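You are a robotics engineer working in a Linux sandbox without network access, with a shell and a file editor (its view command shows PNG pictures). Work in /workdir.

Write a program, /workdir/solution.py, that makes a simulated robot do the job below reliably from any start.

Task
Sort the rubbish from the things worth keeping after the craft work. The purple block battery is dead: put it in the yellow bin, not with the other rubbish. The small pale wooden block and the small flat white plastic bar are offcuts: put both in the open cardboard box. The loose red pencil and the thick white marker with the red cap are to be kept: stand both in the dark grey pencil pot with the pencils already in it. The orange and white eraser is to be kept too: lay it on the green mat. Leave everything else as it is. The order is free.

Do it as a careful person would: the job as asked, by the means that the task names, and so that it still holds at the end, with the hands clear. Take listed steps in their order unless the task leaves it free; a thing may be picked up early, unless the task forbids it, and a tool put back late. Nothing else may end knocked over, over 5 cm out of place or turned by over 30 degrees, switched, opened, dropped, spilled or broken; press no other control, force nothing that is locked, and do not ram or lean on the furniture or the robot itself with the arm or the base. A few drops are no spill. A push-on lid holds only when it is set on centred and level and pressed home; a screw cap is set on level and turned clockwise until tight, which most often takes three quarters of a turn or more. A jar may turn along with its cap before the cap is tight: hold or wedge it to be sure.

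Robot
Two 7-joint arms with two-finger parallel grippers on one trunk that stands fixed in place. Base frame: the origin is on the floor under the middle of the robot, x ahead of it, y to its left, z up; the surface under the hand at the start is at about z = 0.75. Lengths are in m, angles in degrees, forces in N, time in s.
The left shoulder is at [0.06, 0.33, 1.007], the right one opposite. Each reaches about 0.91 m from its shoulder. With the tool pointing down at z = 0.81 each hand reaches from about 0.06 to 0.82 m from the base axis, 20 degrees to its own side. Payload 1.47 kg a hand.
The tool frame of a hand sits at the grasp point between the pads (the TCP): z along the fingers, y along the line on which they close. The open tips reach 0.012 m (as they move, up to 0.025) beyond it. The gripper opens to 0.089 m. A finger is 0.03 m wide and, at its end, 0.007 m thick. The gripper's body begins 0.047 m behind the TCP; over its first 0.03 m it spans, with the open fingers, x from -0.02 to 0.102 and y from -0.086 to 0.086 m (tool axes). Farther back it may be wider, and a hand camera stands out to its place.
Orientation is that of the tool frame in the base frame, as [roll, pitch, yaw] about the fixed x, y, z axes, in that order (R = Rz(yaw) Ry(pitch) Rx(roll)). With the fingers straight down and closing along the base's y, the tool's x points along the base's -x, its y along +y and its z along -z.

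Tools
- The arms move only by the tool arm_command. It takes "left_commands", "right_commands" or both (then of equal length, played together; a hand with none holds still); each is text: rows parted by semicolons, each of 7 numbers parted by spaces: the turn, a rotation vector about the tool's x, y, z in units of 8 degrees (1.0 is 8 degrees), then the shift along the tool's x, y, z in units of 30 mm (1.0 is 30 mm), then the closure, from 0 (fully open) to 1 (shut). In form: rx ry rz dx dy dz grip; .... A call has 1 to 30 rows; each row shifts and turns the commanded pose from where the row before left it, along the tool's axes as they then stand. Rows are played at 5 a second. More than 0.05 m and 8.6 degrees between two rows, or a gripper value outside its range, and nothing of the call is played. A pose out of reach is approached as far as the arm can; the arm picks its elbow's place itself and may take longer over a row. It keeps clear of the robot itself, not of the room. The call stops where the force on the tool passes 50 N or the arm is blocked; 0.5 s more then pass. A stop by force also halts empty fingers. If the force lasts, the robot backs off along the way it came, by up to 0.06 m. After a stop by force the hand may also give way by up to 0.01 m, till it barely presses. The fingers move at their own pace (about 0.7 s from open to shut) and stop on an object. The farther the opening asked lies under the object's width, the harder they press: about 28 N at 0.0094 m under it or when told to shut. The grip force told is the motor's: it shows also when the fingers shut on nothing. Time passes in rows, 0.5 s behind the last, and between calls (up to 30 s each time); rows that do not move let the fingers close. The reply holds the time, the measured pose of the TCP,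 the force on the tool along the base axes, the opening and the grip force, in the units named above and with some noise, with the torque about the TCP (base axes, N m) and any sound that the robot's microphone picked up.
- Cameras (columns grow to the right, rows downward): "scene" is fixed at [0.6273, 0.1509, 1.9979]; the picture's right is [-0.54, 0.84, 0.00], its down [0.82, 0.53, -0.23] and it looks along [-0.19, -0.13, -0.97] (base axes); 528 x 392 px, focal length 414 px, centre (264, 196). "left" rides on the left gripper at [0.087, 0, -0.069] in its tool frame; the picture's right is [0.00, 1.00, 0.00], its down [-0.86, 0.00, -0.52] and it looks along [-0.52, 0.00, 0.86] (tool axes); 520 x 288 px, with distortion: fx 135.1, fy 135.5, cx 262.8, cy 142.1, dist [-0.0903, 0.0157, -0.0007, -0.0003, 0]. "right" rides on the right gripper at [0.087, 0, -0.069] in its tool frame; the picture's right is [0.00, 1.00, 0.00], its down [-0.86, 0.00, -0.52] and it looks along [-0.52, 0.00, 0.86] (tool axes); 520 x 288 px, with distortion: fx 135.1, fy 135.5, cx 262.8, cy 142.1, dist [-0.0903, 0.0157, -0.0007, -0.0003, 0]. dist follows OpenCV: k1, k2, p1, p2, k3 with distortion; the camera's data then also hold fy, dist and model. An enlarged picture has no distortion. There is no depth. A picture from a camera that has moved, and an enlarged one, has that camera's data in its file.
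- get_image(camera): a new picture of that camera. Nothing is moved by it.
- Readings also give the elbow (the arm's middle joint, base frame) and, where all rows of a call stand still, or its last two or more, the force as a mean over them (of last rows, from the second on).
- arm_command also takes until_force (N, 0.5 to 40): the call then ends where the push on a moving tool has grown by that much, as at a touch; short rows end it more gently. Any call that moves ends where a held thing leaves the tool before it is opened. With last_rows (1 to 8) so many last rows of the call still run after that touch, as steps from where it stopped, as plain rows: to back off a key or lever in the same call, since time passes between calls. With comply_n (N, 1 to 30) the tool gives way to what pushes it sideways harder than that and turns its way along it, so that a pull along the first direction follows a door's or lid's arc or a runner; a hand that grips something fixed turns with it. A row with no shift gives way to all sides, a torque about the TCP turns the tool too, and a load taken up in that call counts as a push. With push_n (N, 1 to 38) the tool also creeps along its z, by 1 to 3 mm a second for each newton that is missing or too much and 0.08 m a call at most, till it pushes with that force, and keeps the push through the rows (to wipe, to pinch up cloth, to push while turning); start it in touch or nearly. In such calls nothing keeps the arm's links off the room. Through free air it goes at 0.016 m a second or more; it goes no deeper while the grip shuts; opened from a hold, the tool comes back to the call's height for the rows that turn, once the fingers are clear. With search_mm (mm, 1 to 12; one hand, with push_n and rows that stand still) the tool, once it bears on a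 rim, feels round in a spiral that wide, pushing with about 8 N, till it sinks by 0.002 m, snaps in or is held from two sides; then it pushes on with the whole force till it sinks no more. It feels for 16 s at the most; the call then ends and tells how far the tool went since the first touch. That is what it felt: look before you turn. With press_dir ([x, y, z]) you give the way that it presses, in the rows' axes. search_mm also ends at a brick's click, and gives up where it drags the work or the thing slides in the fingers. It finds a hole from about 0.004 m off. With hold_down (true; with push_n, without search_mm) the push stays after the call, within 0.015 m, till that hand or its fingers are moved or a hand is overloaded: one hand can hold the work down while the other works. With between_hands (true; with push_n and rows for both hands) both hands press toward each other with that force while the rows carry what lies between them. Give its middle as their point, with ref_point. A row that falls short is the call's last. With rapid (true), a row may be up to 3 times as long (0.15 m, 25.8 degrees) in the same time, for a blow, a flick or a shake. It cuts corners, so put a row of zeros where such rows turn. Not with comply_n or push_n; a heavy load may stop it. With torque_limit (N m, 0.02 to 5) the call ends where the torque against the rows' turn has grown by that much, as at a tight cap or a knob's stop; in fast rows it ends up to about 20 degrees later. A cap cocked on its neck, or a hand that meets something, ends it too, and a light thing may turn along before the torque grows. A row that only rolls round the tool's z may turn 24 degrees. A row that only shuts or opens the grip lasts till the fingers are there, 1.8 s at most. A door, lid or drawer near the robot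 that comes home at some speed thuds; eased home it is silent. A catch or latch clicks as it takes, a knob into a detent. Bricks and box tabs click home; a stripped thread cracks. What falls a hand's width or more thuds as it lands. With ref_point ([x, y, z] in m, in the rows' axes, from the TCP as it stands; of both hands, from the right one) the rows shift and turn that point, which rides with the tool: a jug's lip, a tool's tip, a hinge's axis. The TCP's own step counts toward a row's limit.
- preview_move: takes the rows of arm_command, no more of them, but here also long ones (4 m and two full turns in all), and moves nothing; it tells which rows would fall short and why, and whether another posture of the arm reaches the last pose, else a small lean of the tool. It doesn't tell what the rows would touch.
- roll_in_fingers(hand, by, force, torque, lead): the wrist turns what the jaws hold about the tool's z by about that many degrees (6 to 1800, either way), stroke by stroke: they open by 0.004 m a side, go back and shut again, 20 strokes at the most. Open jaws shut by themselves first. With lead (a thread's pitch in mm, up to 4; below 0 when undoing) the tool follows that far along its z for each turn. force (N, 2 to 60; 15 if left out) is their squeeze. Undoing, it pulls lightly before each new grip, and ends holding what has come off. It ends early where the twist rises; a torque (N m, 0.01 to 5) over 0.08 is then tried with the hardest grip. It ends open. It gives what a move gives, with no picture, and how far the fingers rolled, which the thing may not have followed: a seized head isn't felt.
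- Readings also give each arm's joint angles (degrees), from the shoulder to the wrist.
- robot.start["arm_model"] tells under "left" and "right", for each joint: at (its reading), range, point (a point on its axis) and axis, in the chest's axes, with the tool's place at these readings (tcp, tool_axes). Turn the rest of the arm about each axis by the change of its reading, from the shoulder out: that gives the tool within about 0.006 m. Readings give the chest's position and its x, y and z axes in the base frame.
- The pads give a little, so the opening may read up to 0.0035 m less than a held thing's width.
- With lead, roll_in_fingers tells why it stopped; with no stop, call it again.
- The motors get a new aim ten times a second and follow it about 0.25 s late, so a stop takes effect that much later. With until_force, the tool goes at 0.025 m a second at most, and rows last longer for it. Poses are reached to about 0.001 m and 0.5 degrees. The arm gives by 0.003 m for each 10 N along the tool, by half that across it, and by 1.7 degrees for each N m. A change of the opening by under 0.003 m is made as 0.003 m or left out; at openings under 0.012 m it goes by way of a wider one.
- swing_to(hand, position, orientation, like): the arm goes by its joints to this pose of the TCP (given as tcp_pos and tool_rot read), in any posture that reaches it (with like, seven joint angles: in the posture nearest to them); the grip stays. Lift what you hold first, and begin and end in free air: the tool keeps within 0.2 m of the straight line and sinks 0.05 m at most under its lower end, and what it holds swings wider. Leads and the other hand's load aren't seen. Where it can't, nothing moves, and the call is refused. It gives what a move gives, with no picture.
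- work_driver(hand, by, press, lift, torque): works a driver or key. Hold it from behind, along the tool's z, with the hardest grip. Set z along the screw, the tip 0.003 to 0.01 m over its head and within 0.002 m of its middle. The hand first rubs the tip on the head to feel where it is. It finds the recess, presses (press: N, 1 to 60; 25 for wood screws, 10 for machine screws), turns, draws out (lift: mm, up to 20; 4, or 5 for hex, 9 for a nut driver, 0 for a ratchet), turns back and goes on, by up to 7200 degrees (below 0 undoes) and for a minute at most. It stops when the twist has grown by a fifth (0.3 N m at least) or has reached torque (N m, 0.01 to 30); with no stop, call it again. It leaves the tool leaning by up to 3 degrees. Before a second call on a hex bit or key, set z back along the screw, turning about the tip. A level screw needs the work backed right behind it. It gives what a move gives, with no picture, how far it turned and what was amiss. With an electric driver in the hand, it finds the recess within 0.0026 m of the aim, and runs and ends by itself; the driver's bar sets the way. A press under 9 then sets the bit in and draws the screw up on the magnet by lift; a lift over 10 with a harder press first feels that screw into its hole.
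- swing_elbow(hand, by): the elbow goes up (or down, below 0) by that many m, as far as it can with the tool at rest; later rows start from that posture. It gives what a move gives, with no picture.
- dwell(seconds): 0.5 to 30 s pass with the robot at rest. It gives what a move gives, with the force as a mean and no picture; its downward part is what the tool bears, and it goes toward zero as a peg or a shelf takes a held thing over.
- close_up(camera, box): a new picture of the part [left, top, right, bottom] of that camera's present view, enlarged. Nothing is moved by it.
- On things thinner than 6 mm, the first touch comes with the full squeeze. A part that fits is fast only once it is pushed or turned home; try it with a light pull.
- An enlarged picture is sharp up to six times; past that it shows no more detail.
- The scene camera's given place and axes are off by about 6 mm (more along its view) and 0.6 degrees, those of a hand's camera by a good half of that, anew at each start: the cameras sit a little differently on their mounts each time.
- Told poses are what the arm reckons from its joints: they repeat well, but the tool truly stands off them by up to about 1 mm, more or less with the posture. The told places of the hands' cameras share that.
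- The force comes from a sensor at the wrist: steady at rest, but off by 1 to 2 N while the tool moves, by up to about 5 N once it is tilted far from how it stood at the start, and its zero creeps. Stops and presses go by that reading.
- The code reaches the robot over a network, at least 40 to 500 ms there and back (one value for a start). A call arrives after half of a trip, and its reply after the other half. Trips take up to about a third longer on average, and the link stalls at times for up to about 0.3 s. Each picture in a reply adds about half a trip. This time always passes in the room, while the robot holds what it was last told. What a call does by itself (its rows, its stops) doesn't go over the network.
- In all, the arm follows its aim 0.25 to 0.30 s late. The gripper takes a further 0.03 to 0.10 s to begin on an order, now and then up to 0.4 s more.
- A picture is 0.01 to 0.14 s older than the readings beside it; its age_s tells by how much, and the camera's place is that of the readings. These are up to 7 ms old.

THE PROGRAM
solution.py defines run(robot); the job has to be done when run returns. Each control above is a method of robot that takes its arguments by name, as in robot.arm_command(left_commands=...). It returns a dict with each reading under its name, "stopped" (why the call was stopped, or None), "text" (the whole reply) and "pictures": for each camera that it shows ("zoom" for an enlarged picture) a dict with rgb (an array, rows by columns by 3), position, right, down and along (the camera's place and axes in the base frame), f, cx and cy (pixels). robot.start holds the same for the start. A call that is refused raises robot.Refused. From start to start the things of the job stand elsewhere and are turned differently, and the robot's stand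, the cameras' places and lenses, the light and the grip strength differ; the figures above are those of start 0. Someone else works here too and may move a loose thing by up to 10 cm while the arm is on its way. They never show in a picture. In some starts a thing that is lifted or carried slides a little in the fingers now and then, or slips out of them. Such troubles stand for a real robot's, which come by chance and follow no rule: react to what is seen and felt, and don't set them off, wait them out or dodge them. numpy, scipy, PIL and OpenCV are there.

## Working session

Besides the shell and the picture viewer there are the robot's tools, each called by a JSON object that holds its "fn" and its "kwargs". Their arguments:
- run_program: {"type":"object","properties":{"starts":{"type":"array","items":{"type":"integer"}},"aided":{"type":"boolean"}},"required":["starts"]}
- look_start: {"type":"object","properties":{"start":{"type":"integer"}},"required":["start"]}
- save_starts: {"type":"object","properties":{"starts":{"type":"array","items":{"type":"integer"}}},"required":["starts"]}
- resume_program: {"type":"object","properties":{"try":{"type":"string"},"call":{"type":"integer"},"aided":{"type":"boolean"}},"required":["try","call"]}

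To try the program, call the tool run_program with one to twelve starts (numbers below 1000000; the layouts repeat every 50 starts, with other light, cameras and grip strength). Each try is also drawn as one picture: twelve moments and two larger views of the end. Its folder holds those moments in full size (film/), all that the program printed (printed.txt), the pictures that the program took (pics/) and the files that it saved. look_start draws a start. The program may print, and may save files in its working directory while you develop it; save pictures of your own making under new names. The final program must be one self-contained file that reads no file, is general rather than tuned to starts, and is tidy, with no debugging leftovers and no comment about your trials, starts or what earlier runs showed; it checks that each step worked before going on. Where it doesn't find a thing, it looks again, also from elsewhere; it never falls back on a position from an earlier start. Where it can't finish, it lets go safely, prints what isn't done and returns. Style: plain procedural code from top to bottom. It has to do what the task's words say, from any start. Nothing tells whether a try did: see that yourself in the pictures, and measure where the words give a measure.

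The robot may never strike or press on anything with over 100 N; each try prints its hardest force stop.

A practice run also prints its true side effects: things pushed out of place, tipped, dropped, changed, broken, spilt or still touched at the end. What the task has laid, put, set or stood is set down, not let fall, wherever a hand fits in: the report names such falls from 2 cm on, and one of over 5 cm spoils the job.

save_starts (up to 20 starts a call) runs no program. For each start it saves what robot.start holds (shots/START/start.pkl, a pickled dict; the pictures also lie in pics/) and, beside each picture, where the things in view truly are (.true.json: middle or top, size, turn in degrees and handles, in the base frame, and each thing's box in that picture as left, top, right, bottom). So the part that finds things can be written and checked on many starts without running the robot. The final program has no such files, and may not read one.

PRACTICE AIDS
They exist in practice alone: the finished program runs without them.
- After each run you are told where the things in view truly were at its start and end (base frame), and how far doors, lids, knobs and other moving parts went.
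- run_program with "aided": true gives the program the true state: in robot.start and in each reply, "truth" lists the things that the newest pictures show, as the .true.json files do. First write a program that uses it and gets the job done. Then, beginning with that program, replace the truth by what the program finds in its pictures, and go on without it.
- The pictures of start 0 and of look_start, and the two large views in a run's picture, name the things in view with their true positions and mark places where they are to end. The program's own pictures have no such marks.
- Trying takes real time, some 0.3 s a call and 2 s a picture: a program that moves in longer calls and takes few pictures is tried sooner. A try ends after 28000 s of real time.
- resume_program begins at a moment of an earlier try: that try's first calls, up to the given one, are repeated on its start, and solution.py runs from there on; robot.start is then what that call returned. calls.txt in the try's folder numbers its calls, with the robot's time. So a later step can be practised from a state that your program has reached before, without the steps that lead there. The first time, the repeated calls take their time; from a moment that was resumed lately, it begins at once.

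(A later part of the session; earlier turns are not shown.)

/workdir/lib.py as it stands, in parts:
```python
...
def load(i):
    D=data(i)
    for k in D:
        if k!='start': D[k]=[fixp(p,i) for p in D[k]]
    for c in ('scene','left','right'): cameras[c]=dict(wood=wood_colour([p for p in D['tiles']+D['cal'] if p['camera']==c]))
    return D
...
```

{"fn": "run_program", "kwargs": {"starts": [230,236,203,209,217,224], "aided": false}}

```text
start 230: the program ran to its end; ended at 507 s after 277 calls; force stops 0; side effects: none; picture: runs/036_start230/film.png
truly, at the start (base frame, m): block battery middle [0.349, -0.115, 0.774], turned -60.0 degrees; used battery bin middle [0.416, -0.452, 0.812], turned -113.0 degrees; beech block middle [0.52, 0.016, 0.754], turned 92.0 degrees; open cardboard box middle [0.429, 0.457, 0.82], turned -137.0 degrees; acrylic bar middle [0.7, 0.25, 0.755], turned -90.0 degrees; eraser middle [0.408, -0.281, 0.756], turned 118.0 degrees; craft mat middle [0.866, 0.05, 0.751], turned -90.0 degrees; blunt pencil middle [0.414, 0.071, 0.753], turned -115.0 degrees; pencil pot middle [0.58, 0.1, 0.797], turned -90.0 degrees; marker pen middle [0.596, -0.163, 0.759], turned -94.0 degrees; pencil middle [0.568, 0.117, 0.831], turned 153.0 degrees; pencil middle [0.576, 0.082, 0.828], turned -76.0 degrees; pencil middle [0.567, 0.097, 0.82], turned -132.0 degrees; pencil middle [0.585, 0.115, 0.825], turned 107.0 degrees; pencil middle [0.595, 0.088, 0.83], turned -13.0 degrees; pencil middle [0.6, 0.102, 0.83], turned 38.0 degrees
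truly, at the end (base frame, m): block battery middle [0.424, -0.434, 0.778], turned -24.0 degrees; used battery bin middle [0.416, -0.452, 0.812], turned -113.0 degrees; beech block middle [0.46, 0.426, 0.76], turned -47.0 degrees; open cardboard box middle [0.429, 0.457, 0.82], turned -137.0 degrees; acrylic bar middle [0.406, 0.484, 0.758], turned -47.0 degrees; eraser middle [0.709, 0.0, 0.759], turned 179.0 degrees; craft mat middle [0.866, 0.05, 0.751], turned -90.0 degrees; blunt pencil middle [0.561, 0.111, 0.823], turned -67.0 degrees; pencil pot middle [0.581, 0.102, 0.797], turned -93.0 degrees; marker pen middle [0.6, 0.117, 0.824], turned 124.0 degrees
truly, parts that move: shavings drawer slides from 0 (shut) to 48 (open) mm: -0 at the start, -0 to -0 on the way, -0 at the end; tester button slides from 0 (shut) to 2 (open) mm: -0 at the start, -0 to -0 on the way, -0 at the end; glue gun trigger slides from 0 (shut) to 10 (open) mm: -0 at the start, -0 to -0 on the way, -0 at the end

start 236: the program ran to its end; ended at 614 s after 306 calls; force stops 0; side effects: none; picture: runs/036_start236/film.png
truly, at the start (base frame, m): block battery middle [0.376, -0.022, 0.774], turned -57.0 degrees; used battery bin middle [0.404, -0.451, 0.812], turned 4.0 degrees; beech block middle [0.466, -0.072, 0.754], turned 16.0 degrees; open cardboard box middle [0.383, 0.389, 0.82], turned -31.0 degrees; acrylic bar middle [0.65, 0.25, 0.755], turned -90.0 degrees; eraser middle [0.275, -0.277, 0.756], turned 69.0 degrees; craft mat middle [0.816, 0.05, 0.751], turned -90.0 degrees; blunt pencil middle [0.317, 0.064, 0.753], turned 149.0 degrees; pencil pot middle [0.53, 0.1, 0.797], turned -90.0 degrees; marker pen middle [0.5, -0.134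, 0.759], turned -21.0 degrees; pencil middle [0.518, 0.117, 0.831], turned 153.0 degrees; pencil middle [0.526, 0.082, 0.828], turned -76.0 degrees; pencil middle [0.517, 0.097, 0.82], turned -132.0 degrees; pencil middle [0.535, 0.115, 0.825], turned 107.0 degrees; pencil middle [0.545, 0.088, 0.83], turned -13.0 degrees; pencil middle [0.55, 0.102, 0.83], turned 38.0 degrees
truly, at the end (base frame, m): block battery middle [0.423, -0.452, 0.778], turned -87.0 degrees; used battery bin middle [0.404, -0.451, 0.812], turned 4.0 degrees; beech block middle [0.406, 0.429, 0.76], turned -121.0 degrees; open cardboard box middle [0.383, 0.389, 0.82], turned -31.0 degrees; acrylic bar middle [0.366, 0.361, 0.758], turned 59.0 degrees; eraser middle [0.659, 0.279, 0.759], turned 45.0 degrees; craft mat middle [0.816, 0.05, 0.751], turned -90.0 degrees; blunt pencil middle [0.51, 0.112, 0.823], turned -113.0 degrees; pencil pot middle [0.531, 0.101, 0.797], turned -91.0 degrees; marker pen middle [0.548, 0.114, 0.821], turned 44.0 degrees
truly, parts that move: shavings drawer slides from 0 (shut) to 48 (open) mm: -0 at the start, -0 to -0 on the way, -0 at the end; glue gun trigger slides from 0 (shut) to 10 (open) mm: -0 at the start, -0 to -0 on the way, -0 at the end; tester button slides from 0 (shut) to 2 (open) mm: -0 at the start, -0 to -0 on the way, -0 at the end

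start 203: the program ran to its end; ended at 625 s after 361 calls; force stops 0; side effects: none; picture: runs/036_start203/film.png
truly, at the start (base frame, m): block battery middle [0.385, 0.035, 0.774], turned 95.0 degrees; used battery bin middle [0.387, -0.424, 0.812], turned -159.0 degrees; beech block middle [0.485, 0.152, 0.754], turned 13.0 degrees; open cardboard box middle [0.396, 0.387, 0.82], turned 175.0 degrees; acrylic bar middle [0.65, 0.2, 0.755], turned -90.0 degrees; eraser middle [0.438, -0.169, 0.756], turned 56.0 degrees; craft mat middle [0.816, 0.0, 0.751], turned -90.0 degrees; blunt pencil middle [0.364, -0.025, 0.753], turned -174.0 degrees; pencil pot middle [0.53, 0.05, 0.797], turned -90.0 degrees; marker pen middle [0.549, -0.185, 0.759], turned -65.0 degrees; pencil middle [0.518, 0.067, 0.831], turned 153.0 degrees; pencil middle [0.535, 0.065, 0.825], turned 107.0 degrees; pencil middle [0.517, 0.047, 0.82], turned -132.0 degrees; pencil middle [0.526, 0.032, 0.828], turned -76.0 degrees; pencil middle [0.55, 0.052, 0.83], turned 38.0 degrees; pencil middle [0.545, 0.038, 0.83], turned -13.0 degrees
truly, at the end (base frame, m): block battery middle [0.407, -0.414, 0.778], turned 21.0 degrees; used battery bin middle [0.387, -0.424, 0.812], turned -159.0 degrees; beech block middle [0.399, 0.413, 0.765], turned -94.0 degrees; open cardboard box middle [0.397, 0.387, 0.82], turned 175.0 degrees; acrylic bar middle [0.382, 0.434, 0.758], turned -64.0 degrees; eraser middle [0.651, -0.061, 0.759], turned 45.0 degrees; craft mat middle [0.816, 0.0, 0.751], turned -90.0 degrees; blunt pencil middle [0.505, 0.056, 0.823], turned 122.0 degrees; pencil pot middle [0.53, 0.05, 0.797], turned -91.0 degrees; marker pen middle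 [0.549, 0.064, 0.822], turned 103.0 degrees
truly, parts that move: shavings drawer slides from 0 (shut) to 48 (open) mm: -0 at the start, -0 to -0 on the way, -0 at the end; glue gun trigger slides from 0 (shut) to 10 (open) mm: -0 at the start, -0 to -0 on the way, -0 at the end; tester button slides from 0 (shut) to 2 (open) mm: -0 at the start, -0 to -0 on the way, -0 at the end

start 209: the program ran to its end; ended at 539 s after 296 calls; force stops 0; side effects: none; picture: runs/036_start209/film.png
truly, at the start (base frame, m): block battery middle [0.322, -0.145, 0.774], turned -103.0 degrees; used battery bin middle [0.442, -0.41, 0.812], turned -161.0 degrees; beech block middle [0.461, -0.064, 0.754], turned -136.0 degrees; open cardboard box middle [0.474, 0.513, 0.82], turned -3.0 degrees; acrylic bar middle [0.7, 0.25, 0.755], turned -90.0 degrees; eraser middle [0.565, -0.033, 0.756], turned 14.0 degrees; craft mat middle [0.866, 0.05, 0.751], turned -90.0 degrees; blunt pencil middle [0.448, 0.133, 0.753], turned 37.0 degrees; pencil pot middle [0.58, 0.1, 0.797], turned -90.0 degrees; marker pen middle [0.416, -0.174, 0.759], turned 174.0 degrees; pencil middle [0.568, 0.117, 0.831], turned 153.0 degrees; pencil middle [0.567, 0.097, 0.82], turned -132.0 degrees; pencil middle [0.576, 0.082, 0.828], turned -76.0 degrees; pencil middle [0.585, 0.115, 0.825], turned 107.0 degrees; pencil middle [0.595, 0.088, 0.83], turned -13.0 degrees; pencil middle [0.6, 0.102, 0.83], turned 38.0 degrees
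truly, at the end (base frame, m): block battery middle [0.461, -0.404, 0.778], turned -162.0 degrees; used battery bin middle [0.442, -0.41, 0.812], turned -161.0 degrees; beech block middle [0.478, 0.556, 0.76], turned 86.0 degrees; open cardboard box middle [0.474, 0.513, 0.82], turned -3.0 degrees; acrylic bar middle [0.472, 0.468, 0.758], turned 86.0 degrees; eraser middle [0.708, 0.28, 0.759], turned 0.0 degrees; craft mat middle [0.866, 0.05, 0.751], turned -90.0 degrees; blunt pencil middle [0.561, 0.112, 0.823], turned 161.0 degrees; pencil pot middle [0.582, 0.102, 0.797], turned -92.0 degrees; marker pen middle [0.6, 0.115, 0.822], turned 151.0 degrees
truly, parts that move: shavings drawer slides from 0 (shut) to 48 (open) mm: -0 at the start, -0 to -0 on the way, -0 at the end; tester button slides from 0 (shut) to 2 (open) mm: -0 at the start, -0 to -0 on the way, -0 at the end; glue gun trigger slides from 0 (shut) to 10 (open) mm: -0 at the start, -0 to -0 on the way, -0 at the end; spare switch button slides from 0 (shut) to 2 (open) mm: -0 at the start, -0 to -0 on the way, -0 at the end

start 217: the program ran to its end; ended at 659 s after 310 calls; force stops 0; side effects: none; picture: runs/036_start217/film.png
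truly, at the start (base frame, m): block battery middle [0.284, -0.152, 0.774], turned 86.0 degrees; used battery bin middle [0.346, -0.393, 0.812], turned -20.0 degrees; beech block middle [0.422, -0.027, 0.754], turned 142.0 degrees; open cardboard box middle [0.406, 0.399, 0.82], turned -89.0 degrees; acrylic bar middle [0.65, 0.25, 0.755], turned -90.0 degrees; eraser middle [0.372, -0.146, 0.756], turned -63.0 degrees; craft mat middle [0.816, 0.05, 0.751], turned -90.0 degrees; blunt pencil middle [0.299, 0.017, 0.753], turned 73.0 degrees; pencil pot middle [0.53, 0.1, 0.797], turned -90.0 degrees; marker pen middle [0.523, -0.138, 0.759], turned 110.0 degrees; pencil middle [0.518, 0.117, 0.831], turned 153.0 degrees; pencil middle [0.526, 0.082, 0.828], turned -76.0 degrees; pencil middle [0.517, 0.097, 0.82], turned -132.0 degrees; pencil middle [0.535, 0.115, 0.825], turned 107.0 degrees; pencil middle [0.545, 0.088, 0.83], turned -13.0 degrees; pencil middle [0.55, 0.102, 0.83], turned 38.0 degrees
truly, at the end (base frame, m): block battery middle [0.366, -0.404, 0.778], turned 70.0 degrees; used battery bin middle [0.346, -0.393, 0.812], turned -20.0 degrees; beech block middle [0.436, 0.392, 0.76], turned -29.0 degrees; open cardboard box middle [0.408, 0.4, 0.82], turned -89.0 degrees; acrylic bar middle [0.362, 0.401, 0.758], turned 1.0 degrees; eraser middle [0.66, 0.16, 0.759], turned -45.0 degrees; craft mat middle [0.816, 0.05, 0.751], turned -90.0 degrees; blunt pencil middle [0.508, 0.112, 0.823], turned 179.0 degrees; pencil pot middle [0.532, 0.103, 0.797], turned -93.0 degrees; marker pen middle [0.549, 0.116, 0.821], turned 48.0 degrees
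truly, parts that move: shavings drawer slides from 0 (shut) to 48 (open) mm: -0 at the start, -0 to -0 on the way, -0 at the end; glue gun trigger slides from 0 (shut) to 10 (open) mm: -0 at the start, -0 to -0 on the way, -0 at the end; spare switch button slides from 0 (shut) to 2 (open) mm: -0 at the start, -0 to -0 on the way, -0 at the end

start 224: the program ran to its end; ended at 574 s after 273 calls; force stops 0; side effects: none; picture: runs/036_start224/film.png
truly, at the start (base frame, m): block battery middle [0.362, -0.374, 0.774], turned -89.0 degrees; used battery bin middle [0.321, -0.589, 0.812], turned -176.0 degrees; beech block middle [0.358, -0.068, 0.754], turned -92.0 degrees; open cardboard box middle [0.398, 0.382, 0.82], turned -176.0 degrees; acrylic bar middle [0.65, 0.2, 0.755], turned -90.0 degrees; eraser middle [0.387, 0.013, 0.756], turned -88.0 degrees; craft mat middle [0.816, 0.0, 0.751], turned -90.0 degrees; blunt pencil middle [0.301, -0.01, 0.753], turned 115.0 degrees; pencil pot middle [0.53, 0.05, 0.797], turned -90.0 degrees; marker pen middle [0.493, -0.202, 0.759], turned -136.0 degrees; pencil middle [0.518, 0.067, 0.831], turned 153.0 degrees; pencil middle [0.526, 0.032, 0.828], turned -76.0 degrees; pencil middle [0.535, 0.065, 0.825], turned 107.0 degrees; pencil middle [0.545, 0.038, 0.83], turned -13.0 degrees; pencil middle [0.55, 0.052, 0.83], turned 38.0 degrees
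truly, at the end (base frame, m): block battery middle [0.344, -0.59, 0.778], turned -86.0 degrees; used battery bin middle [0.321, -0.589, 0.812], turned -176.0 degrees; beech block middle [0.396, 0.428, 0.76], turned -86.0 degrees; open cardboard box middle [0.398, 0.382, 0.82], turned -176.0 degrees; acrylic bar middle [0.401, 0.355, 0.758], turned 94.0 degrees; eraser middle [0.66, 0.23, 0.759], turned -90.0 degrees; craft mat middle [0.816, 0.0, 0.751], turned -90.0 degrees; blunt pencil middle [0.51, 0.062, 0.823], turned -139.0 degrees; pencil pot middle [0.534, 0.052, 0.797], turned -97.0 degrees; marker pen middle [0.548, 0.061, 0.822], turned -26.0 degrees
truly, parts that move: shavings drawer slides from 0 (shut) to 48 (open) mm: -0 at the start, -0 to -0 on the way, -0 at the end; glue gun trigger slides from 0 (shut) to 10 (open) mm: -0 at the start, -0 to -0 on the way, -0 at the end; tester button slides from 0 (shut) to 2 (open) mm: -0 at the start, -0 to -0 on the way, -0 at the end
```

```bash
cd /workdir; for d in runs/036_*; do echo "== $d"; cat $d/printed.txt; done
```

```text
== runs/036_start203
== runs/036_start209
== runs/036_start217
== runs/036_start224
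== runs/036_start230
== runs/036_start236
```

View /workdir/runs/036_start203/film.png

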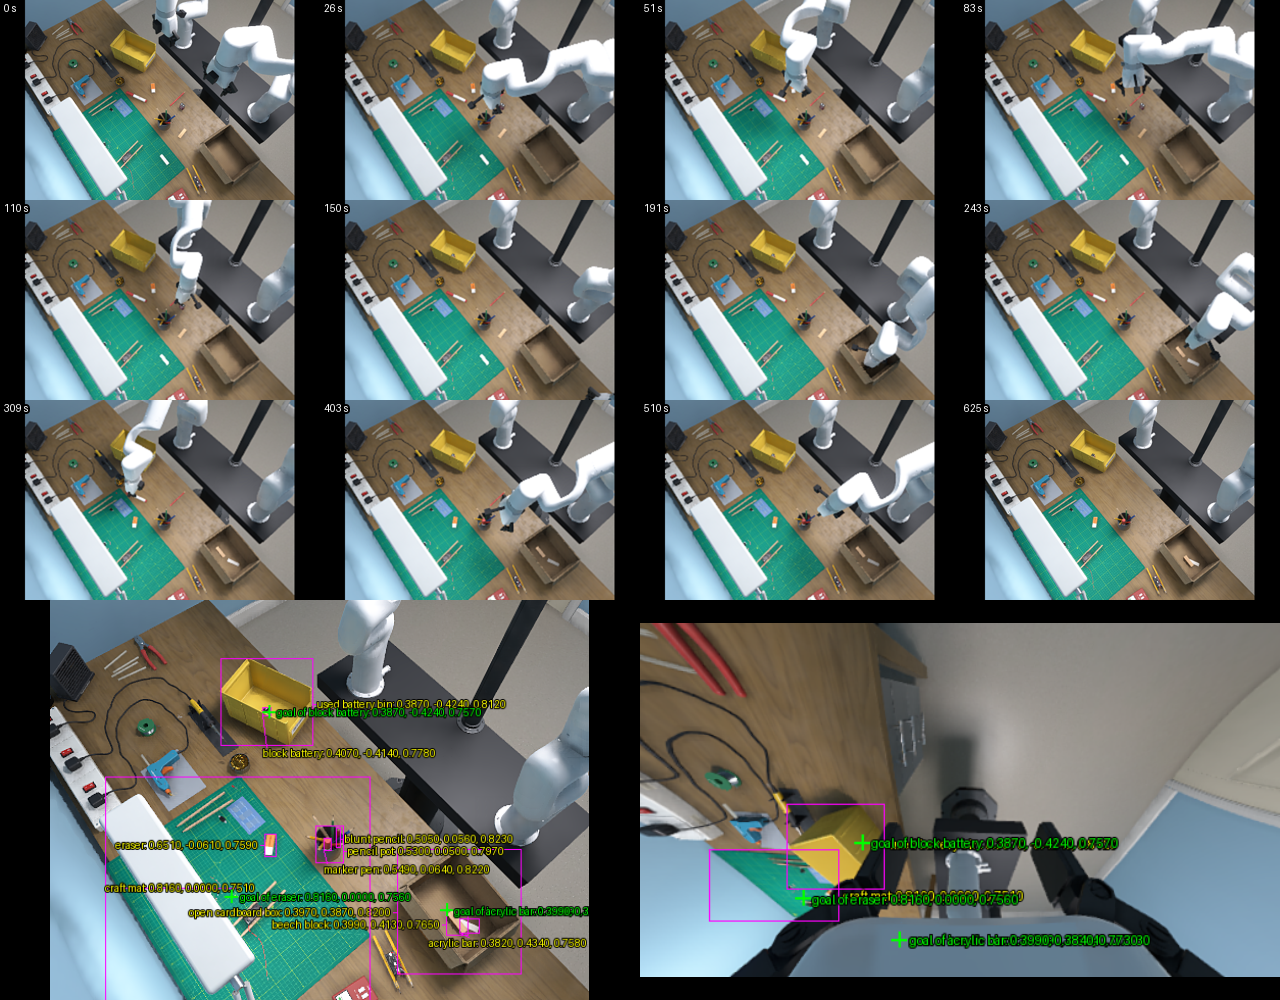

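{"fn": "run_program", "kwargs": {"starts": [40,41,42,43,44], "aided": false}}

```text
start 40: the program ran to its end; ended at 643 s after 336 calls; force stops 0; side effects: none; picture: runs/037_start40/film.png
truly, at the start (base frame, m): block battery middle [0.283, 0.016, 0.774], turned -114.0 degrees; used battery bin middle [0.381, -0.486, 0.812], turned -138.0 degrees; beech block middle [0.385, -0.274, 0.754], turned 96.0 degrees; open cardboard box middle [0.389, 0.333, 0.82], turned 82.0 degrees; acrylic bar middle [0.65, 0.2, 0.755], turned -90.0 degrees; eraser middle [0.314, -0.26, 0.756], turned 112.0 degrees; craft mat middle [0.816, 0.0, 0.751], turned -90.0 degrees; blunt pencil middle [0.317, -0.144, 0.753], turned -164.0 degrees; pencil pot middle [0.53, 0.05, 0.797], turned -90.0 degrees; marker pen middle [0.482, -0.152, 0.759], turned 14.0 degrees; pencil middle [0.518, 0.067, 0.831], turned 153.0 degrees; pencil middle [0.526, 0.032, 0.828], turned -76.0 degrees; pencil middle [0.517, 0.047, 0.82], turned -132.0 degrees; pencil middle [0.535, 0.065, 0.825], turned 107.0 degrees; pencil middle [0.545, 0.038, 0.83], turned -13.0 degrees; pencil middle [0.55, 0.052, 0.83], turned 38.0 degrees
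truly, at the end (base frame, m): block battery middle [0.394, -0.471, 0.778], turned -138.0 degrees; used battery bin middle [0.381, -0.486, 0.812], turned -138.0 degrees; beech block middle [0.418, 0.314, 0.76], turned 142.0 degrees; open cardboard box middle [0.391, 0.331, 0.82], turned 82.0 degrees; acrylic bar middle [0.336, 0.317, 0.758], turned 23.0 degrees; eraser middle [0.651, -0.062, 0.759], turned 90.0 degrees; craft mat middle [0.816, 0.0, 0.751], turned -90.0 degrees; blunt pencil middle [0.543, 0.077, 0.823], turned 79.0 degrees; pencil pot middle [0.535, 0.052, 0.797], turned -97.0 degrees; marker pen middle [0.548, 0.062, 0.821], turned -50.0 degrees
truly, parts that move: shavings drawer slides from 0 (shut) to 48 (open) mm: -0 at the start, -0 to -0 on the way, -0 at the end; glue gun trigger slides from 0 (shut) to 10 (open) mm: -0 at the start, -0 to -0 on the way, -0 at the end; tester button slides from 0 (shut) to 2 (open) mm: -0 at the start, -0 to -0 on the way, -0 at the end

start 41: the program ran to its end; ended at 670 s after 326 calls; force stops 0; side effects: none; picture: runs/037_start41/film.png
truly, at the start (base frame, m): block battery middle [0.35, 0.009, 0.774], turned -89.0 degrees; used battery bin middle [0.364, -0.307, 0.812], turned 172.0 degrees; beech block middle [0.237, 0.021, 0.754], turned 50.0 degrees; open cardboard box middle [0.311, 0.478, 0.82], turned 17.0 degrees; acrylic bar middle [0.6, 0.25, 0.755], turned -90.0 degrees; eraser middle [0.255, -0.06, 0.756], turned 6.0 degrees; craft mat middle [0.766, 0.05, 0.751], turned -90.0 degrees; blunt pencil middle [0.363, 0.184, 0.753], turned -10.0 degrees; pencil pot middle [0.48, 0.1, 0.797], turned -90.0 degrees; marker pen middle [0.43, -0.089,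 0.759], turned -21.0 degrees; pencil middle [0.468, 0.117, 0.831], turned 153.0 degrees; pencil middle [0.485, 0.115, 0.825], turned 107.0 degrees; pencil middle [0.5, 0.102, 0.83], turned 38.0 degrees; pencil middle [0.467, 0.097, 0.82], turned -132.0 degrees; pencil middle [0.476, 0.082, 0.828], turned -76.0 degrees; pencil middle [0.495, 0.088, 0.83], turned -13.0 degrees
truly, at the end (base frame, m): block battery middle [0.384, -0.308, 0.778], turned 172.0 degrees; used battery bin middle [0.364, -0.307, 0.813], turned 172.0 degrees; beech block middle [0.319, 0.437, 0.76], turned -73.0 degrees; open cardboard box middle [0.312, 0.479, 0.82], turned 17.0 degrees; acrylic bar middle [0.274, 0.52, 0.758], turned -43.0 degrees; eraser middle [0.611, 0.28, 0.759], turned 0.0 degrees; craft mat middle [0.766, 0.05, 0.751], turned -90.0 degrees; blunt pencil middle [0.479, 0.121, 0.823], turned -82.0 degrees; pencil pot middle [0.484, 0.094, 0.797], turned -96.0 degrees; marker pen middle [0.485, 0.079, 0.822], turned -52.0 degrees
truly, parts that move: glue gun trigger slides from 0 (shut) to 10 (open) mm: -0 at the start, -0 to -0 on the way, -0 at the end; shavings drawer slides from 0 (shut) to 48 (open) mm: -0 at the start, -0 to -0 on the way, -0 at the end; tester button slides from 0 (shut) to 2 (open) mm: -0 at the start, -0 to -0 on the way, -0 at the end

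start 42: the program ran to its end; ended at 666 s after 333 calls; force stops 0; side effects: none; picture: runs/037_start42/film.png
truly, at the start (base frame, m): block battery middle [0.492, -0.055, 0.774], turned -5.0 degrees; used battery bin middle [0.354, -0.381, 0.812], turned 161.0 degrees; beech block middle [0.295, 0.025, 0.754], turned 96.0 degrees; open cardboard box middle [0.389, 0.473, 0.82], turned -154.0 degrees; acrylic bar middle [0.65, 0.3, 0.755], turned -90.0 degrees; eraser middle [0.36, -0.099, 0.756], turned 142.0 degrees; craft mat middle [0.816, 0.1, 0.751], turned -90.0 degrees; blunt pencil middle [0.354, 0.205, 0.753], turned 133.0 degrees; pencil pot middle [0.53, 0.15, 0.797], turned -90.0 degrees; marker pen middle [0.54, -0.05, 0.759], turned -90.0 degrees; pencil middle [0.518, 0.167, 0.831], turned 153.0 degrees; pencil middle [0.535, 0.165, 0.825], turned 107.0 degrees; pencil middle [0.517, 0.147, 0.82], turned -132.0 degrees; pencil middle [0.526, 0.132, 0.828], turned -76.0 degrees; pencil middle [0.55, 0.152, 0.83], turned 38.0 degrees; pencil middle [0.545, 0.138, 0.83], turned -13.0 degrees
truly, at the end (base frame, m): block battery middle [0.375, -0.388, 0.778], turned -19.0 degrees; used battery bin middle [0.354, -0.381, 0.812], turned 161.0 degrees; beech block middle [0.407, 0.437, 0.76], turned -64.0 degrees; open cardboard box middle [0.392, 0.473, 0.82], turned -155.0 degrees; acrylic bar middle [0.368, 0.515, 0.758], turned -64.0 degrees; eraser middle [0.651, 0.33, 0.759], turned 135.0 degrees; craft mat middle [0.816, 0.1, 0.751], turned -90.0 degrees; blunt pencil middle [0.512, 0.133, 0.823], turned -35.0 degrees; pencil pot middle [0.53, 0.15, 0.797], turned -90.0 degrees; marker pen middle [0.548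, 0.166, 0.822], turned 95.0 degrees
truly, parts that move: shavings drawer slides from 0 (shut) to 48 (open) mm: -0 at the start, -0 to -0 on the way, -0 at the end; glue gun trigger slides from 0 (shut) to 10 (open) mm: -0 at the start, -0 to -0 on the way, -0 at the end; spare switch button slides from 0 (shut) to 2 (open) mm: -0 at the start, -0 to -0 on the way, -0 at the end

start 43: the program ran to its end; ended at 497 s after 258 calls; force stops 0; side effects: none; picture: runs/037_start43/film.png
truly, at the start (base frame, m): block battery middle [0.543, -0.042, 0.774], turned 24.0 degrees; used battery bin middle [0.408, -0.534, 0.812], turned 58.0 degrees; beech block middle [0.344, -0.179, 0.754], turned 0.0 degrees; open cardboard box middle [0.413, 0.266, 0.82], turned 16.0 degrees; acrylic bar middle [0.7, 0.2, 0.755], turned -90.0 degrees; eraser middle [0.35, -0.129, 0.756], turned -156.0 degrees; craft mat middle [0.866, 0.0, 0.751], turned -90.0 degrees; blunt pencil middle [0.368, 0.056, 0.753], turned -162.0 degrees; pencil pot middle [0.58, 0.05, 0.797], turned -90.0 degrees; marker pen middle [0.523, -0.26, 0.759], turned 88.0 degrees; pencil middle [0.568, 0.067, 0.831], turned 153.0 degrees; pencil middle [0.576, 0.032, 0.828], turned -76.0 degrees; pencil middle [0.567, 0.047, 0.82], turned -132.0 degrees; pencil middle [0.585, 0.065, 0.825], turned 107.0 degrees; pencil middle [0.595, 0.038, 0.83], turned -13.0 degrees; pencil middle [0.6, 0.052, 0.83], turned 38.0 degrees
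truly, at the end (base frame, m): block battery middle [0.42, -0.518, 0.778], turned -32.0 degrees; used battery bin middle [0.408, -0.534, 0.812], turned 58.0 degrees; beech block middle [0.419, 0.233, 0.76], turned 106.0 degrees; open cardboard box middle [0.413, 0.266, 0.82], turned 16.0 degrees; acrylic bar middle [0.397, 0.307, 0.758], turned -74.0 degrees; eraser middle [0.699, 0.239, 0.759], turned 180.0 degrees; craft mat middle [0.866, 0.0, 0.751], turned -90.0 degrees; blunt pencil middle [0.586, 0.029, 0.823], turned 76.0 degrees; pencil pot middle [0.579, 0.05, 0.797], turned -90.0 degrees; marker pen middle [0.56, 0.06, 0.821], turned 125.0 degrees
truly, parts that move: shavings drawer slides from 0 (shut) to 48 (open) mm: -0 at the start, -0 to -0 on the way, -0 at the end; glue gun trigger slides from 0 (shut) to 10 (open) mm: -0 at the start, -0 to -0 on the way, -0 at the end; tester button slides from 0 (shut) to 2 (open) mm: -0 at the start, -0 to -0 on the way, -0 at the end

start 44: the program ran to its end; ended at 753 s after 332 calls; force stops 0; side effects: none; picture: runs/037_start44/film.png
truly, at the start (base frame, m): block battery middle [0.446, -0.288, 0.774], turned 36.0 degrees; used battery bin middle [0.273, -0.328, 0.812], turned 180.0 degrees; beech block middle [0.261, -0.133, 0.754], turned 133.0 degrees; open cardboard box middle [0.329, 0.429, 0.82], turned 3.0 degrees; acrylic bar middle [0.6, 0.25, 0.755], turned -90.0 degrees; eraser middle [0.35, -0.053, 0.756], turned 127.0 degrees; craft mat middle [0.766, 0.05, 0.751], turned -90.0 degrees; blunt pencil middle [0.338, 0.113, 0.753], turned 4.0 degrees; pencil pot middle [0.48, 0.1, 0.797], turned -90.0 degrees; marker pen middle [0.498, -0.121, 0.759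], turned 114.0 degrees; pencil middle [0.468, 0.117, 0.831], turned 153.0 degrees; pencil middle [0.476, 0.082, 0.828], turned -76.0 degrees; pencil middle [0.485, 0.115, 0.825], turned 107.0 degrees; pencil middle [0.467, 0.097, 0.82], turned -132.0 degrees; pencil middle [0.5, 0.102, 0.83], turned 38.0 degrees; pencil middle [0.495, 0.088, 0.83], turned -13.0 degrees
truly, at the end (base frame, m): block battery middle [0.294, -0.33, 0.778], turned -1.0 degrees; used battery bin middle [0.273, -0.328, 0.813], turned 180.0 degrees; beech block middle [0.325, 0.472, 0.76], turned -87.0 degrees; open cardboard box middle [0.329, 0.43, 0.82], turned 3.0 degrees; acrylic bar middle [0.311, 0.384, 0.758], turned 63.0 degrees; eraser middle [0.611, 0.279, 0.759], turned 135.0 degrees; craft mat middle [0.766, 0.05, 0.751], turned -90.0 degrees; blunt pencil middle [0.488, 0.075, 0.823], turned -177.0 degrees; pencil pot middle [0.48, 0.101, 0.797], turned -91.0 degrees; marker pen middle [0.498, 0.116, 0.821], turned 96.0 degrees
truly, parts that move: shavings drawer slides from 0 (shut) to 48 (open) mm: -0 at the start, -0 to -0 on the way, -0 at the end; spare switch button slides from 0 (shut) to 2 (open) mm: -0 at the start, -0 to -0 on the way, -0 at the end; glue gun trigger slides from 0 (shut) to 10 (open) mm: -0 at the start, -0 to -0 on the way, -0 at the end
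```

{"fn": "run_program", "kwargs": {"starts": [45,46,47,48,49], "aided": false}}

```text
start 45: the program ran to its end; ended at 461 s after 260 calls; force stops 0; side effects: none; picture: runs/038_start45/film.png
truly, at the start (base frame, m): block battery middle [0.251, -0.018, 0.774], turned -74.0 degrees; used battery bin middle [0.359, -0.431, 0.812], turned -5.0 degrees; beech block middle [0.421, -0.264, 0.754], turned 52.0 degrees; open cardboard box middle [0.313, 0.34, 0.82], turned -20.0 degrees; acrylic bar middle [0.6, 0.25, 0.755], turned -90.0 degrees; eraser middle [0.263, -0.121, 0.756], turned 170.0 degrees; craft mat middle [0.766, 0.05, 0.751], turned -90.0 degrees; blunt pencil middle [0.303, 0.084, 0.753], turned -90.0 degrees; pencil pot middle [0.48, 0.1, 0.797], turned -90.0 degrees; marker pen middle [0.43, -0.082, 0.759], turned 121.0 degrees; pencil middle [0.468, 0.117, 0.831], turned 153.0 degrees; pencil middle [0.485, 0.115, 0.825], turned 107.0 degrees; pencil middle [0.5, 0.102, 0.83], turned 38.0 degrees; pencil middle [0.495, 0.088, 0.83], turned -13.0 degrees; pencil middle [0.476, 0.082, 0.828], turned -76.0 degrees; pencil middle [0.467, 0.097, 0.82], turned -132.0 degrees
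truly, at the end (base frame, m): block battery middle [0.382, -0.433, 0.778], turned -95.0 degrees; used battery bin middle [0.359, -0.431, 0.812], turned -5.0 degrees; beech block middle [0.285, 0.29, 0.76], turned 55.0 degrees; open cardboard box middle [0.313, 0.34, 0.82], turned -20.0 degrees; acrylic bar middle [0.312, 0.395, 0.758], turned -82.0 degrees; eraser middle [0.609, 0.28, 0.759], turned -180.0 degrees; craft mat middle [0.766, 0.05, 0.751], turned -90.0 degrees; blunt pencil middle [0.486, 0.074, 0.823], turned 19.0 degrees; pencil pot middle [0.481, 0.101, 0.797], turned -92.0 degrees; marker pen middle [0.499, 0.115, 0.822], turned 124.0 degrees
truly, parts that move: shavings drawer slides from 0 (shut) to 48 (open) mm: -0 at the start, -0 to -0 on the way, -0 at the end; glue gun trigger slides from 0 (shut) to 10 (open) mm: -0 at the start, -0 to -0 on the way, -0 at the end; tester button slides from 0 (shut) to 2 (open) mm: -0 at the start, -0 to -0 on the way, -0 at the end

start 46: the program ran to its end; ended at 651 s after 315 calls; force stops 0; side effects: none; picture: runs/038_start46/film.png
truly, at the start (base frame, m): block battery middle [0.314, -0.205, 0.774], turned 10.0 degrees; used battery bin middle [0.359, -0.401, 0.812], turned 112.0 degrees; beech block middle [0.295, 0.072, 0.754], turned -11.0 degrees; open cardboard box middle [0.374, 0.452, 0.82], turned -160.0 degrees; acrylic bar middle [0.65, 0.25, 0.755], turned -90.0 degrees; eraser middle [0.347, -0.13, 0.756], turned -24.0 degrees; craft mat middle [0.816, 0.05, 0.751], turned -90.0 degrees; blunt pencil middle [0.413, -0.008, 0.753], turned 105.0 degrees; pencil pot middle [0.53, 0.1, 0.797], turned -90.0 degrees; marker pen middle [0.457, -0.18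, 0.759], turned -65.0 degrees; pencil middle [0.518, 0.117, 0.831], turned 153.0 degrees; pencil middle [0.535, 0.115, 0.825], turned 107.0 degrees; pencil middle [0.517, 0.097, 0.82], turned -132.0 degrees; pencil middle [0.526, 0.082, 0.828], turned -76.0 degrees; pencil middle [0.55, 0.102, 0.83], turned 38.0 degrees; pencil middle [0.545, 0.088, 0.83], turned -13.0 degrees
truly, at the end (base frame, m): block battery middle [0.37, -0.418, 0.778], turned -67.0 degrees; used battery bin middle [0.359, -0.401, 0.812], turned 112.0 degrees; beech block middle [0.391, 0.406, 0.76], turned 110.0 degrees; open cardboard box middle [0.375, 0.452, 0.82], turned -160.0 degrees; acrylic bar middle [0.361, 0.491, 0.758], turned -70.0 degrees; eraser middle [0.651, 0.279, 0.759], turned 0.0 degrees; craft mat middle [0.816, 0.05, 0.751], turned -90.0 degrees; blunt pencil middle [0.508, 0.112, 0.823], turned -70.0 degrees; pencil pot middle [0.531, 0.102, 0.797], turned -92.0 degrees; marker pen middle [0.547, 0.119, 0.824], turned -134.0 degrees
truly, parts that move: shavings drawer slides from 0 (shut) to 48 (open) mm: -0 at the start, -0 to -0 on the way, -0 at the end; glue gun trigger slides from 0 (shut) to 10 (open) mm: -0 at the start, -0 to -0 on the way, -0 at the end; tester button slides from 0 (shut) to 2 (open) mm: -0 at the start, -0 to -0 on the way, -0 at the end

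start 47: the program ran to its end; ended at 694 s after 378 calls; force stops 0; side effects: none; picture: runs/038_start47/film.png
truly, at the start (base frame, m): block battery middle [0.421, -0.096, 0.774], turned -82.0 degrees; used battery bin middle [0.396, -0.368, 0.812], turned -24.0 degrees; beech block middle [0.282, -0.073, 0.754], turned 154.0 degrees; open cardboard box middle [0.378, 0.631, 0.82], turned 72.0 degrees; acrylic bar middle [0.65, 0.3, 0.755], turned -90.0 degrees; eraser middle [0.355, -0.15, 0.756], turned -106.0 degrees; craft mat middle [0.816, 0.1, 0.751], turned -90.0 degrees; blunt pencil middle [0.356, 0.22, 0.753], turned -13.0 degrees; pencil pot middle [0.53, 0.15, 0.797], turned -90.0 degrees; marker pen middle [0.554, -0.099, 0.759], turned -68.0 degrees; pencil middle [0.518, 0.167, 0.831], turned 153.0 degrees; pencil middle [0.535, 0.165, 0.825], turned 107.0 degrees; pencil middle [0.517, 0.147, 0.82], turned -132.0 degrees; pencil middle [0.526, 0.132, 0.828], turned -76.0 degrees; pencil middle [0.55, 0.152, 0.83], turned 38.0 degrees; pencil middle [0.545, 0.138, 0.83], turned -13.0 degrees
truly, at the end (base frame, m): block battery middle [0.416, -0.379, 0.778], turned -114.0 degrees; used battery bin middle [0.396, -0.368, 0.812], turned -24.0 degrees; beech block middle [0.412, 0.615, 0.76], turned -34.0 degrees; open cardboard box middle [0.378, 0.631, 0.82], turned 72.0 degrees; acrylic bar middle [0.328, 0.644, 0.758], turned -19.0 degrees; eraser middle [0.649, 0.33, 0.759], turned -45.0 degrees; craft mat middle [0.816, 0.1, 0.751], turned -90.0 degrees; blunt pencil middle [0.505, 0.16, 0.823], turned 18.0 degrees; pencil pot middle [0.53, 0.15, 0.797], turned -90.0 degrees; marker pen middle [0.547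, 0.165, 0.821], turned 51.0 degrees
truly, parts that move: shavings drawer slides from 0 (shut) to 48 (open) mm: -0 at the start, -0 to -0 on the way, -0 at the end; glue gun trigger slides from 0 (shut) to 10 (open) mm: -0 at the start, -0 to -0 on the way, -0 at the end; tester button slides from 0 (shut) to 2 (open) mm: -0 at the start, -0 to -0 on the way, -0 at the end; spare switch button slides from 0 (shut) to 2 (open) mm: -0 at the start, -0 to -0 on the way, -0 at the end

start 48: the program ran to its end; ended at 653 s after 363 calls; force stops 0; side effects: none; picture: runs/038_start48/film.png
truly, at the start (base frame, m): block battery middle [0.556, -0.389, 0.774], turned -102.0 degrees; used battery bin middle [0.41, -0.379, 0.812], turned -164.0 degrees; beech block middle [0.392, -0.124, 0.754], turned 13.0 degrees; open cardboard box middle [0.432, 0.395, 0.82], turned -117.0 degrees; acrylic bar middle [0.7, 0.2, 0.755], turned -90.0 degrees; eraser middle [0.339, 0.014, 0.756], turned -104.0 degrees; craft mat middle [0.866, 0.0, 0.751], turned -90.0 degrees; blunt pencil middle [0.377, 0.141, 0.753], turned 168.0 degrees; pencil pot middle [0.58, 0.05, 0.797], turned -90.0 degrees; marker pen middle [0.515, -0.067, 0.759], turned 73.0 degrees; pencil middle [0.568, 0.067, 0.831], turned 153.0 degrees; pencil middle [0.567, 0.047, 0.82], turned -132.0 degrees; pencil middle [0.576, 0.032, 0.828], turned -76.0 degrees; pencil middle [0.585, 0.065, 0.825], turned 107.0 degrees; pencil middle [0.595, 0.038, 0.83], turned -13.0 degrees; pencil middle [0.6, 0.052, 0.83], turned 38.0 degrees
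truly, at the end (base frame, m): block battery middle [0.433, -0.374, 0.778], turned -74.0 degrees; used battery bin middle [0.41, -0.379, 0.813], turned -164.0 degrees; beech block middle [0.47, 0.374, 0.76], turned 153.0 degrees; open cardboard box middle [0.432, 0.395, 0.82], turned -116.0 degrees; acrylic bar middle [0.382, 0.397, 0.758], turned 3.0 degrees; eraser middle [0.7, 0.232, 0.759], turned -90.0 degrees; craft mat middle [0.866, 0.0, 0.751], turned -90.0 degrees; blunt pencil middle [0.564, 0.043, 0.823], turned -60.0 degrees; pencil pot middle [0.581, 0.061, 0.797], turned -89.0 degrees; marker pen middle [0.595, 0.059, 0.822], turned 91.0 degrees
truly, parts that move: shavings drawer slides from 0 (shut) to 48 (open) mm: -0 at the start, -0 to -0 on the way, -0 at the end; tester button slides from 0 (shut) to 2 (open) mm: -0 at the start, -0 to -0 on the way, -0 at the end; glue gun trigger slides from 0 (shut) to 10 (open) mm: -0 at the start, -0 to -0 on the way, -0 at the end

start 49: the program ran to its end; ended at 470 s after 265 calls; force stops 0; side effects: none; picture: runs/038_start49/film.png
truly, at the start (base frame, m): block battery middle [0.362, -0.098, 0.774], turned -116.0 degrees; used battery bin middle [0.356, -0.553, 0.812], turned 173.0 degrees; beech block middle [0.398, -0.047, 0.754], turned 22.0 degrees; open cardboard box middle [0.374, 0.352, 0.82], turned -99.0 degrees; acrylic bar middle [0.65, 0.25, 0.755], turned -90.0 degrees; eraser middle [0.308, 0.081, 0.756], turned -80.0 degrees; craft mat middle [0.816, 0.05, 0.751], turned -90.0 degrees; blunt pencil middle [0.362, 0.073, 0.753], turned -100.0 degrees; pencil pot middle [0.53, 0.1, 0.797], turned -90.0 degrees; marker pen middle [0.549, -0.086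, 0.759], turned -94.0 degrees; pencil middle [0.518, 0.117, 0.831], turned 153.0 degrees; pencil middle [0.526, 0.082, 0.828], turned -76.0 degrees; pencil middle [0.517, 0.097, 0.82], turned -132.0 degrees; pencil middle [0.535, 0.115, 0.825], turned 107.0 degrees; pencil middle [0.545, 0.088, 0.83], turned -13.0 degrees; pencil middle [0.55, 0.102, 0.83], turned 38.0 degrees
truly, at the end (base frame, m): block battery middle [0.376, -0.554, 0.778], turned 173.0 degrees; used battery bin middle [0.356, -0.553, 0.812], turned 173.0 degrees; beech block middle [0.417, 0.348, 0.76], turned 156.0 degrees; open cardboard box middle [0.374, 0.352, 0.82], turned -99.0 degrees; acrylic bar middle [0.329, 0.342, 0.758], turned 21.0 degrees; eraser middle [0.65, 0.29, 0.759], turned -45.0 degrees; craft mat middle [0.816, 0.05, 0.751], turned -90.0 degrees; blunt pencil middle [0.507, 0.112, 0.823], turned 127.0 degrees; pencil pot middle [0.531, 0.101, 0.797], turned -91.0 degrees; marker pen middle [0.547, 0.114, 0.822], turned 128.0 degrees
truly, parts that move: shavings drawer slides from 0 (shut) to 48 (open) mm: -0 at the start, -0 to -0 on the way, -0 at the end; glue gun trigger slides from 0 (shut) to 10 (open) mm: -0 at the start, -0 to -0 on the way, -0 at the end; spare switch button slides from 0 (shut) to 2 (open) mm: -0 at the start, -0 to -0 on the way, -0 at the end
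```

```bash
cd /workdir; for d in runs/037_* runs/038_*; do echo "== $d: printed [$(cat $d/printed.txt)]"; done; ls runs/038_start48; head -20 runs/038_start48/calls.txt | cut -c1-220; ls runs/038_start48/pics | tail -30; ls runs/038_start48/film
```

```text
== runs/037_start40: printed []
== runs/037_start41: printed []
== runs/037_start42: printed []
== runs/037_start43: printed []
== runs/037_start44: printed []
== runs/038_start45: printed []
== runs/038_start46: printed []
== runs/038_start47: printed []
== runs/038_start48: printed []
== runs/038_start49: printed []
calls.txt
film
film.png
pics
printed.txt
solution.py
1 2.4 s swing_to
2 4.9 s swing_to
3 6.2 s arm_command
4 8.8 s swing_to
5 11.3 s swing_to
6 12.6 s arm_command
7 14.9 s swing_to
8 17.1 s swing_to
9 18.4 s arm_command
10 18.5 s close_up
11 20.7 s swing_to
12 22.0 s arm_command
13 22.1 s close_up
14 24.8 s swing_to
15 26.1 s arm_command
16 26.2 s close_up
17 28.0 s swing_to
18 29.3 s arm_command
19 29.4 s close_up
20 32.1 s swing_to
392_zoom.json
392_zoom.png
396_zoom.json
396_zoom.png
397_zoom.json
397_zoom.png
398_zoom.json
398_zoom.png
399_zoom.json
399_zoom.png
400_zoom.json
400_zoom.png
401_zoom.json
401_zoom.png
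402_zoom.json
402_zoom.png
403_zoom.json
403_zoom.png
404_zoom.json
404_zoom.png
405_zoom.json
405_zoom.png
406_zoom.json
406_zoom.png
407_zoom.json
407_zoom.png
408_zoom.json
408_zoom.png
409_zoom.json
409_zoom.png
00_0s.png
01_25s.png
02_57s.png
03_87s.png
04_117s.png
05_145s.png
06_197s.png
07_257s.png
08_322s.png
09_408s.png
10_541s.png
11_653s.png
```

```bash
cd /workdir; cat runs/03[678]_*/calls.txt | cut -d' ' -f4- | sed 's/[0-9.]\+/N/g' | sort | uniq -c | sort -rn | head -20; cat runs/038_start48/pics/409_zoom.json | head -c 900; echo; 
cat > t_end.py <<'E'
import glob, json, numpy as np, cv2
ends = {
40:[(0.381,-0.486),(0.391,0.331),(0.651,-0.062),(0.535,0.052)],
41:[(0.364,-0.307),(0.312,0.479),(0.611,0.28),(0.484,0.094)],
42:[(0.354,-0.381),(0.392,0.473),(0.651,0.33),(0.53,0.15)],
43:[(0.408,-0.534),(0.413,0.266),(0.699,0.239),(0.579,0.05)],
44:[(0.273,-0.328),(0.329,0.43),(0.611,0.279),(0.48,0.101)],
45:[(0.359,-0.431),(0.313,0.34),(0.609,0.28),(0.481,0.101)],
46:[(0.359,-0.401),(0.375,0.452),(0.651,0.279),(0.531,0.102)],
47:[(0.396,-0.368),(0.378,0.631),(0.649,0.33),(0.53,0.15)],
48:[(0.41,-0.379),(0.432,0.395),(0.7,0.232),(0.581,0.061)],
49:[(0.356,-0.553),(0.374,0.352),(0.65,0.29),(0.531,0.101)]}
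rows=[]
for s,spots in ends.items():
    d=glob.glob('runs/03[78]_start%d'%s)[0]
    files=sorted(glob.glob(d+'/pics/*_zoom.json'))[::-1]
    pics=[]
    for f in files[:14]:
        j=json.load(open(f))
        if j['position'][2]>1.5: pics.append((j,f))
    row=[]
    for (x,y),z,r in zip(spots,(0.8,0.8,0.755,0.85),(0.15,0.17,0.1,0.085)):
        gx,gy=np.meshgrid(np.linspace(x-r,x+r,250),np.linspace(y-r,y+r,250),indexing='ij')
        P=np.dstack([gx,gy,np.full_like(gx,z)])
        out=np.zeros((250,250,3),np.uint8); seen=np.zeros((250,250),bool)
        for j,f in sorted(pics,key=lambda p:-p[0]['f']):
            im=cv2.imread(f[:-5]+'.png')
            R=(P-j['position'])@np.column_stack([j['right'],j['down'],j['along']])
            px=(R[...,:2]/R[...,2:]*j['f']+[j['cx'],j['cy']]).astype(np.float32)
            ok=((px>1)&(px<np.array(im.shape[1::-1])-2)).all(-1)&~seen
            out[ok]=cv2.remap(im,px,None,cv2.INTER_LINEAR)[ok]; seen|=ok
        cv2.putText(out,str(s),(4,20),0,0.7,(255,255,255),2)
        row.append(out)
    rows.append(np.hstack(row))
cv2.imwrite('end_a.png',np.vstack(rows[:5])); cv2.imwrite('end_b.png',np.vstack(rows[5:]))
E
python t_end.py
```

```text
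   2188 arm_command
   1735 close_up
   1066 swing_to
{"position": [0.7445, -0.0453, 2.0051], "right": [-0.4463, 0.8949, 0.0], "down": [0.8888, 0.4433, -0.1162], "along": [-0.104, -0.0519, -0.9932], "f": 1235.1, "cx": 469.5, "cy": 570.9, "age_s": 0.087}
```

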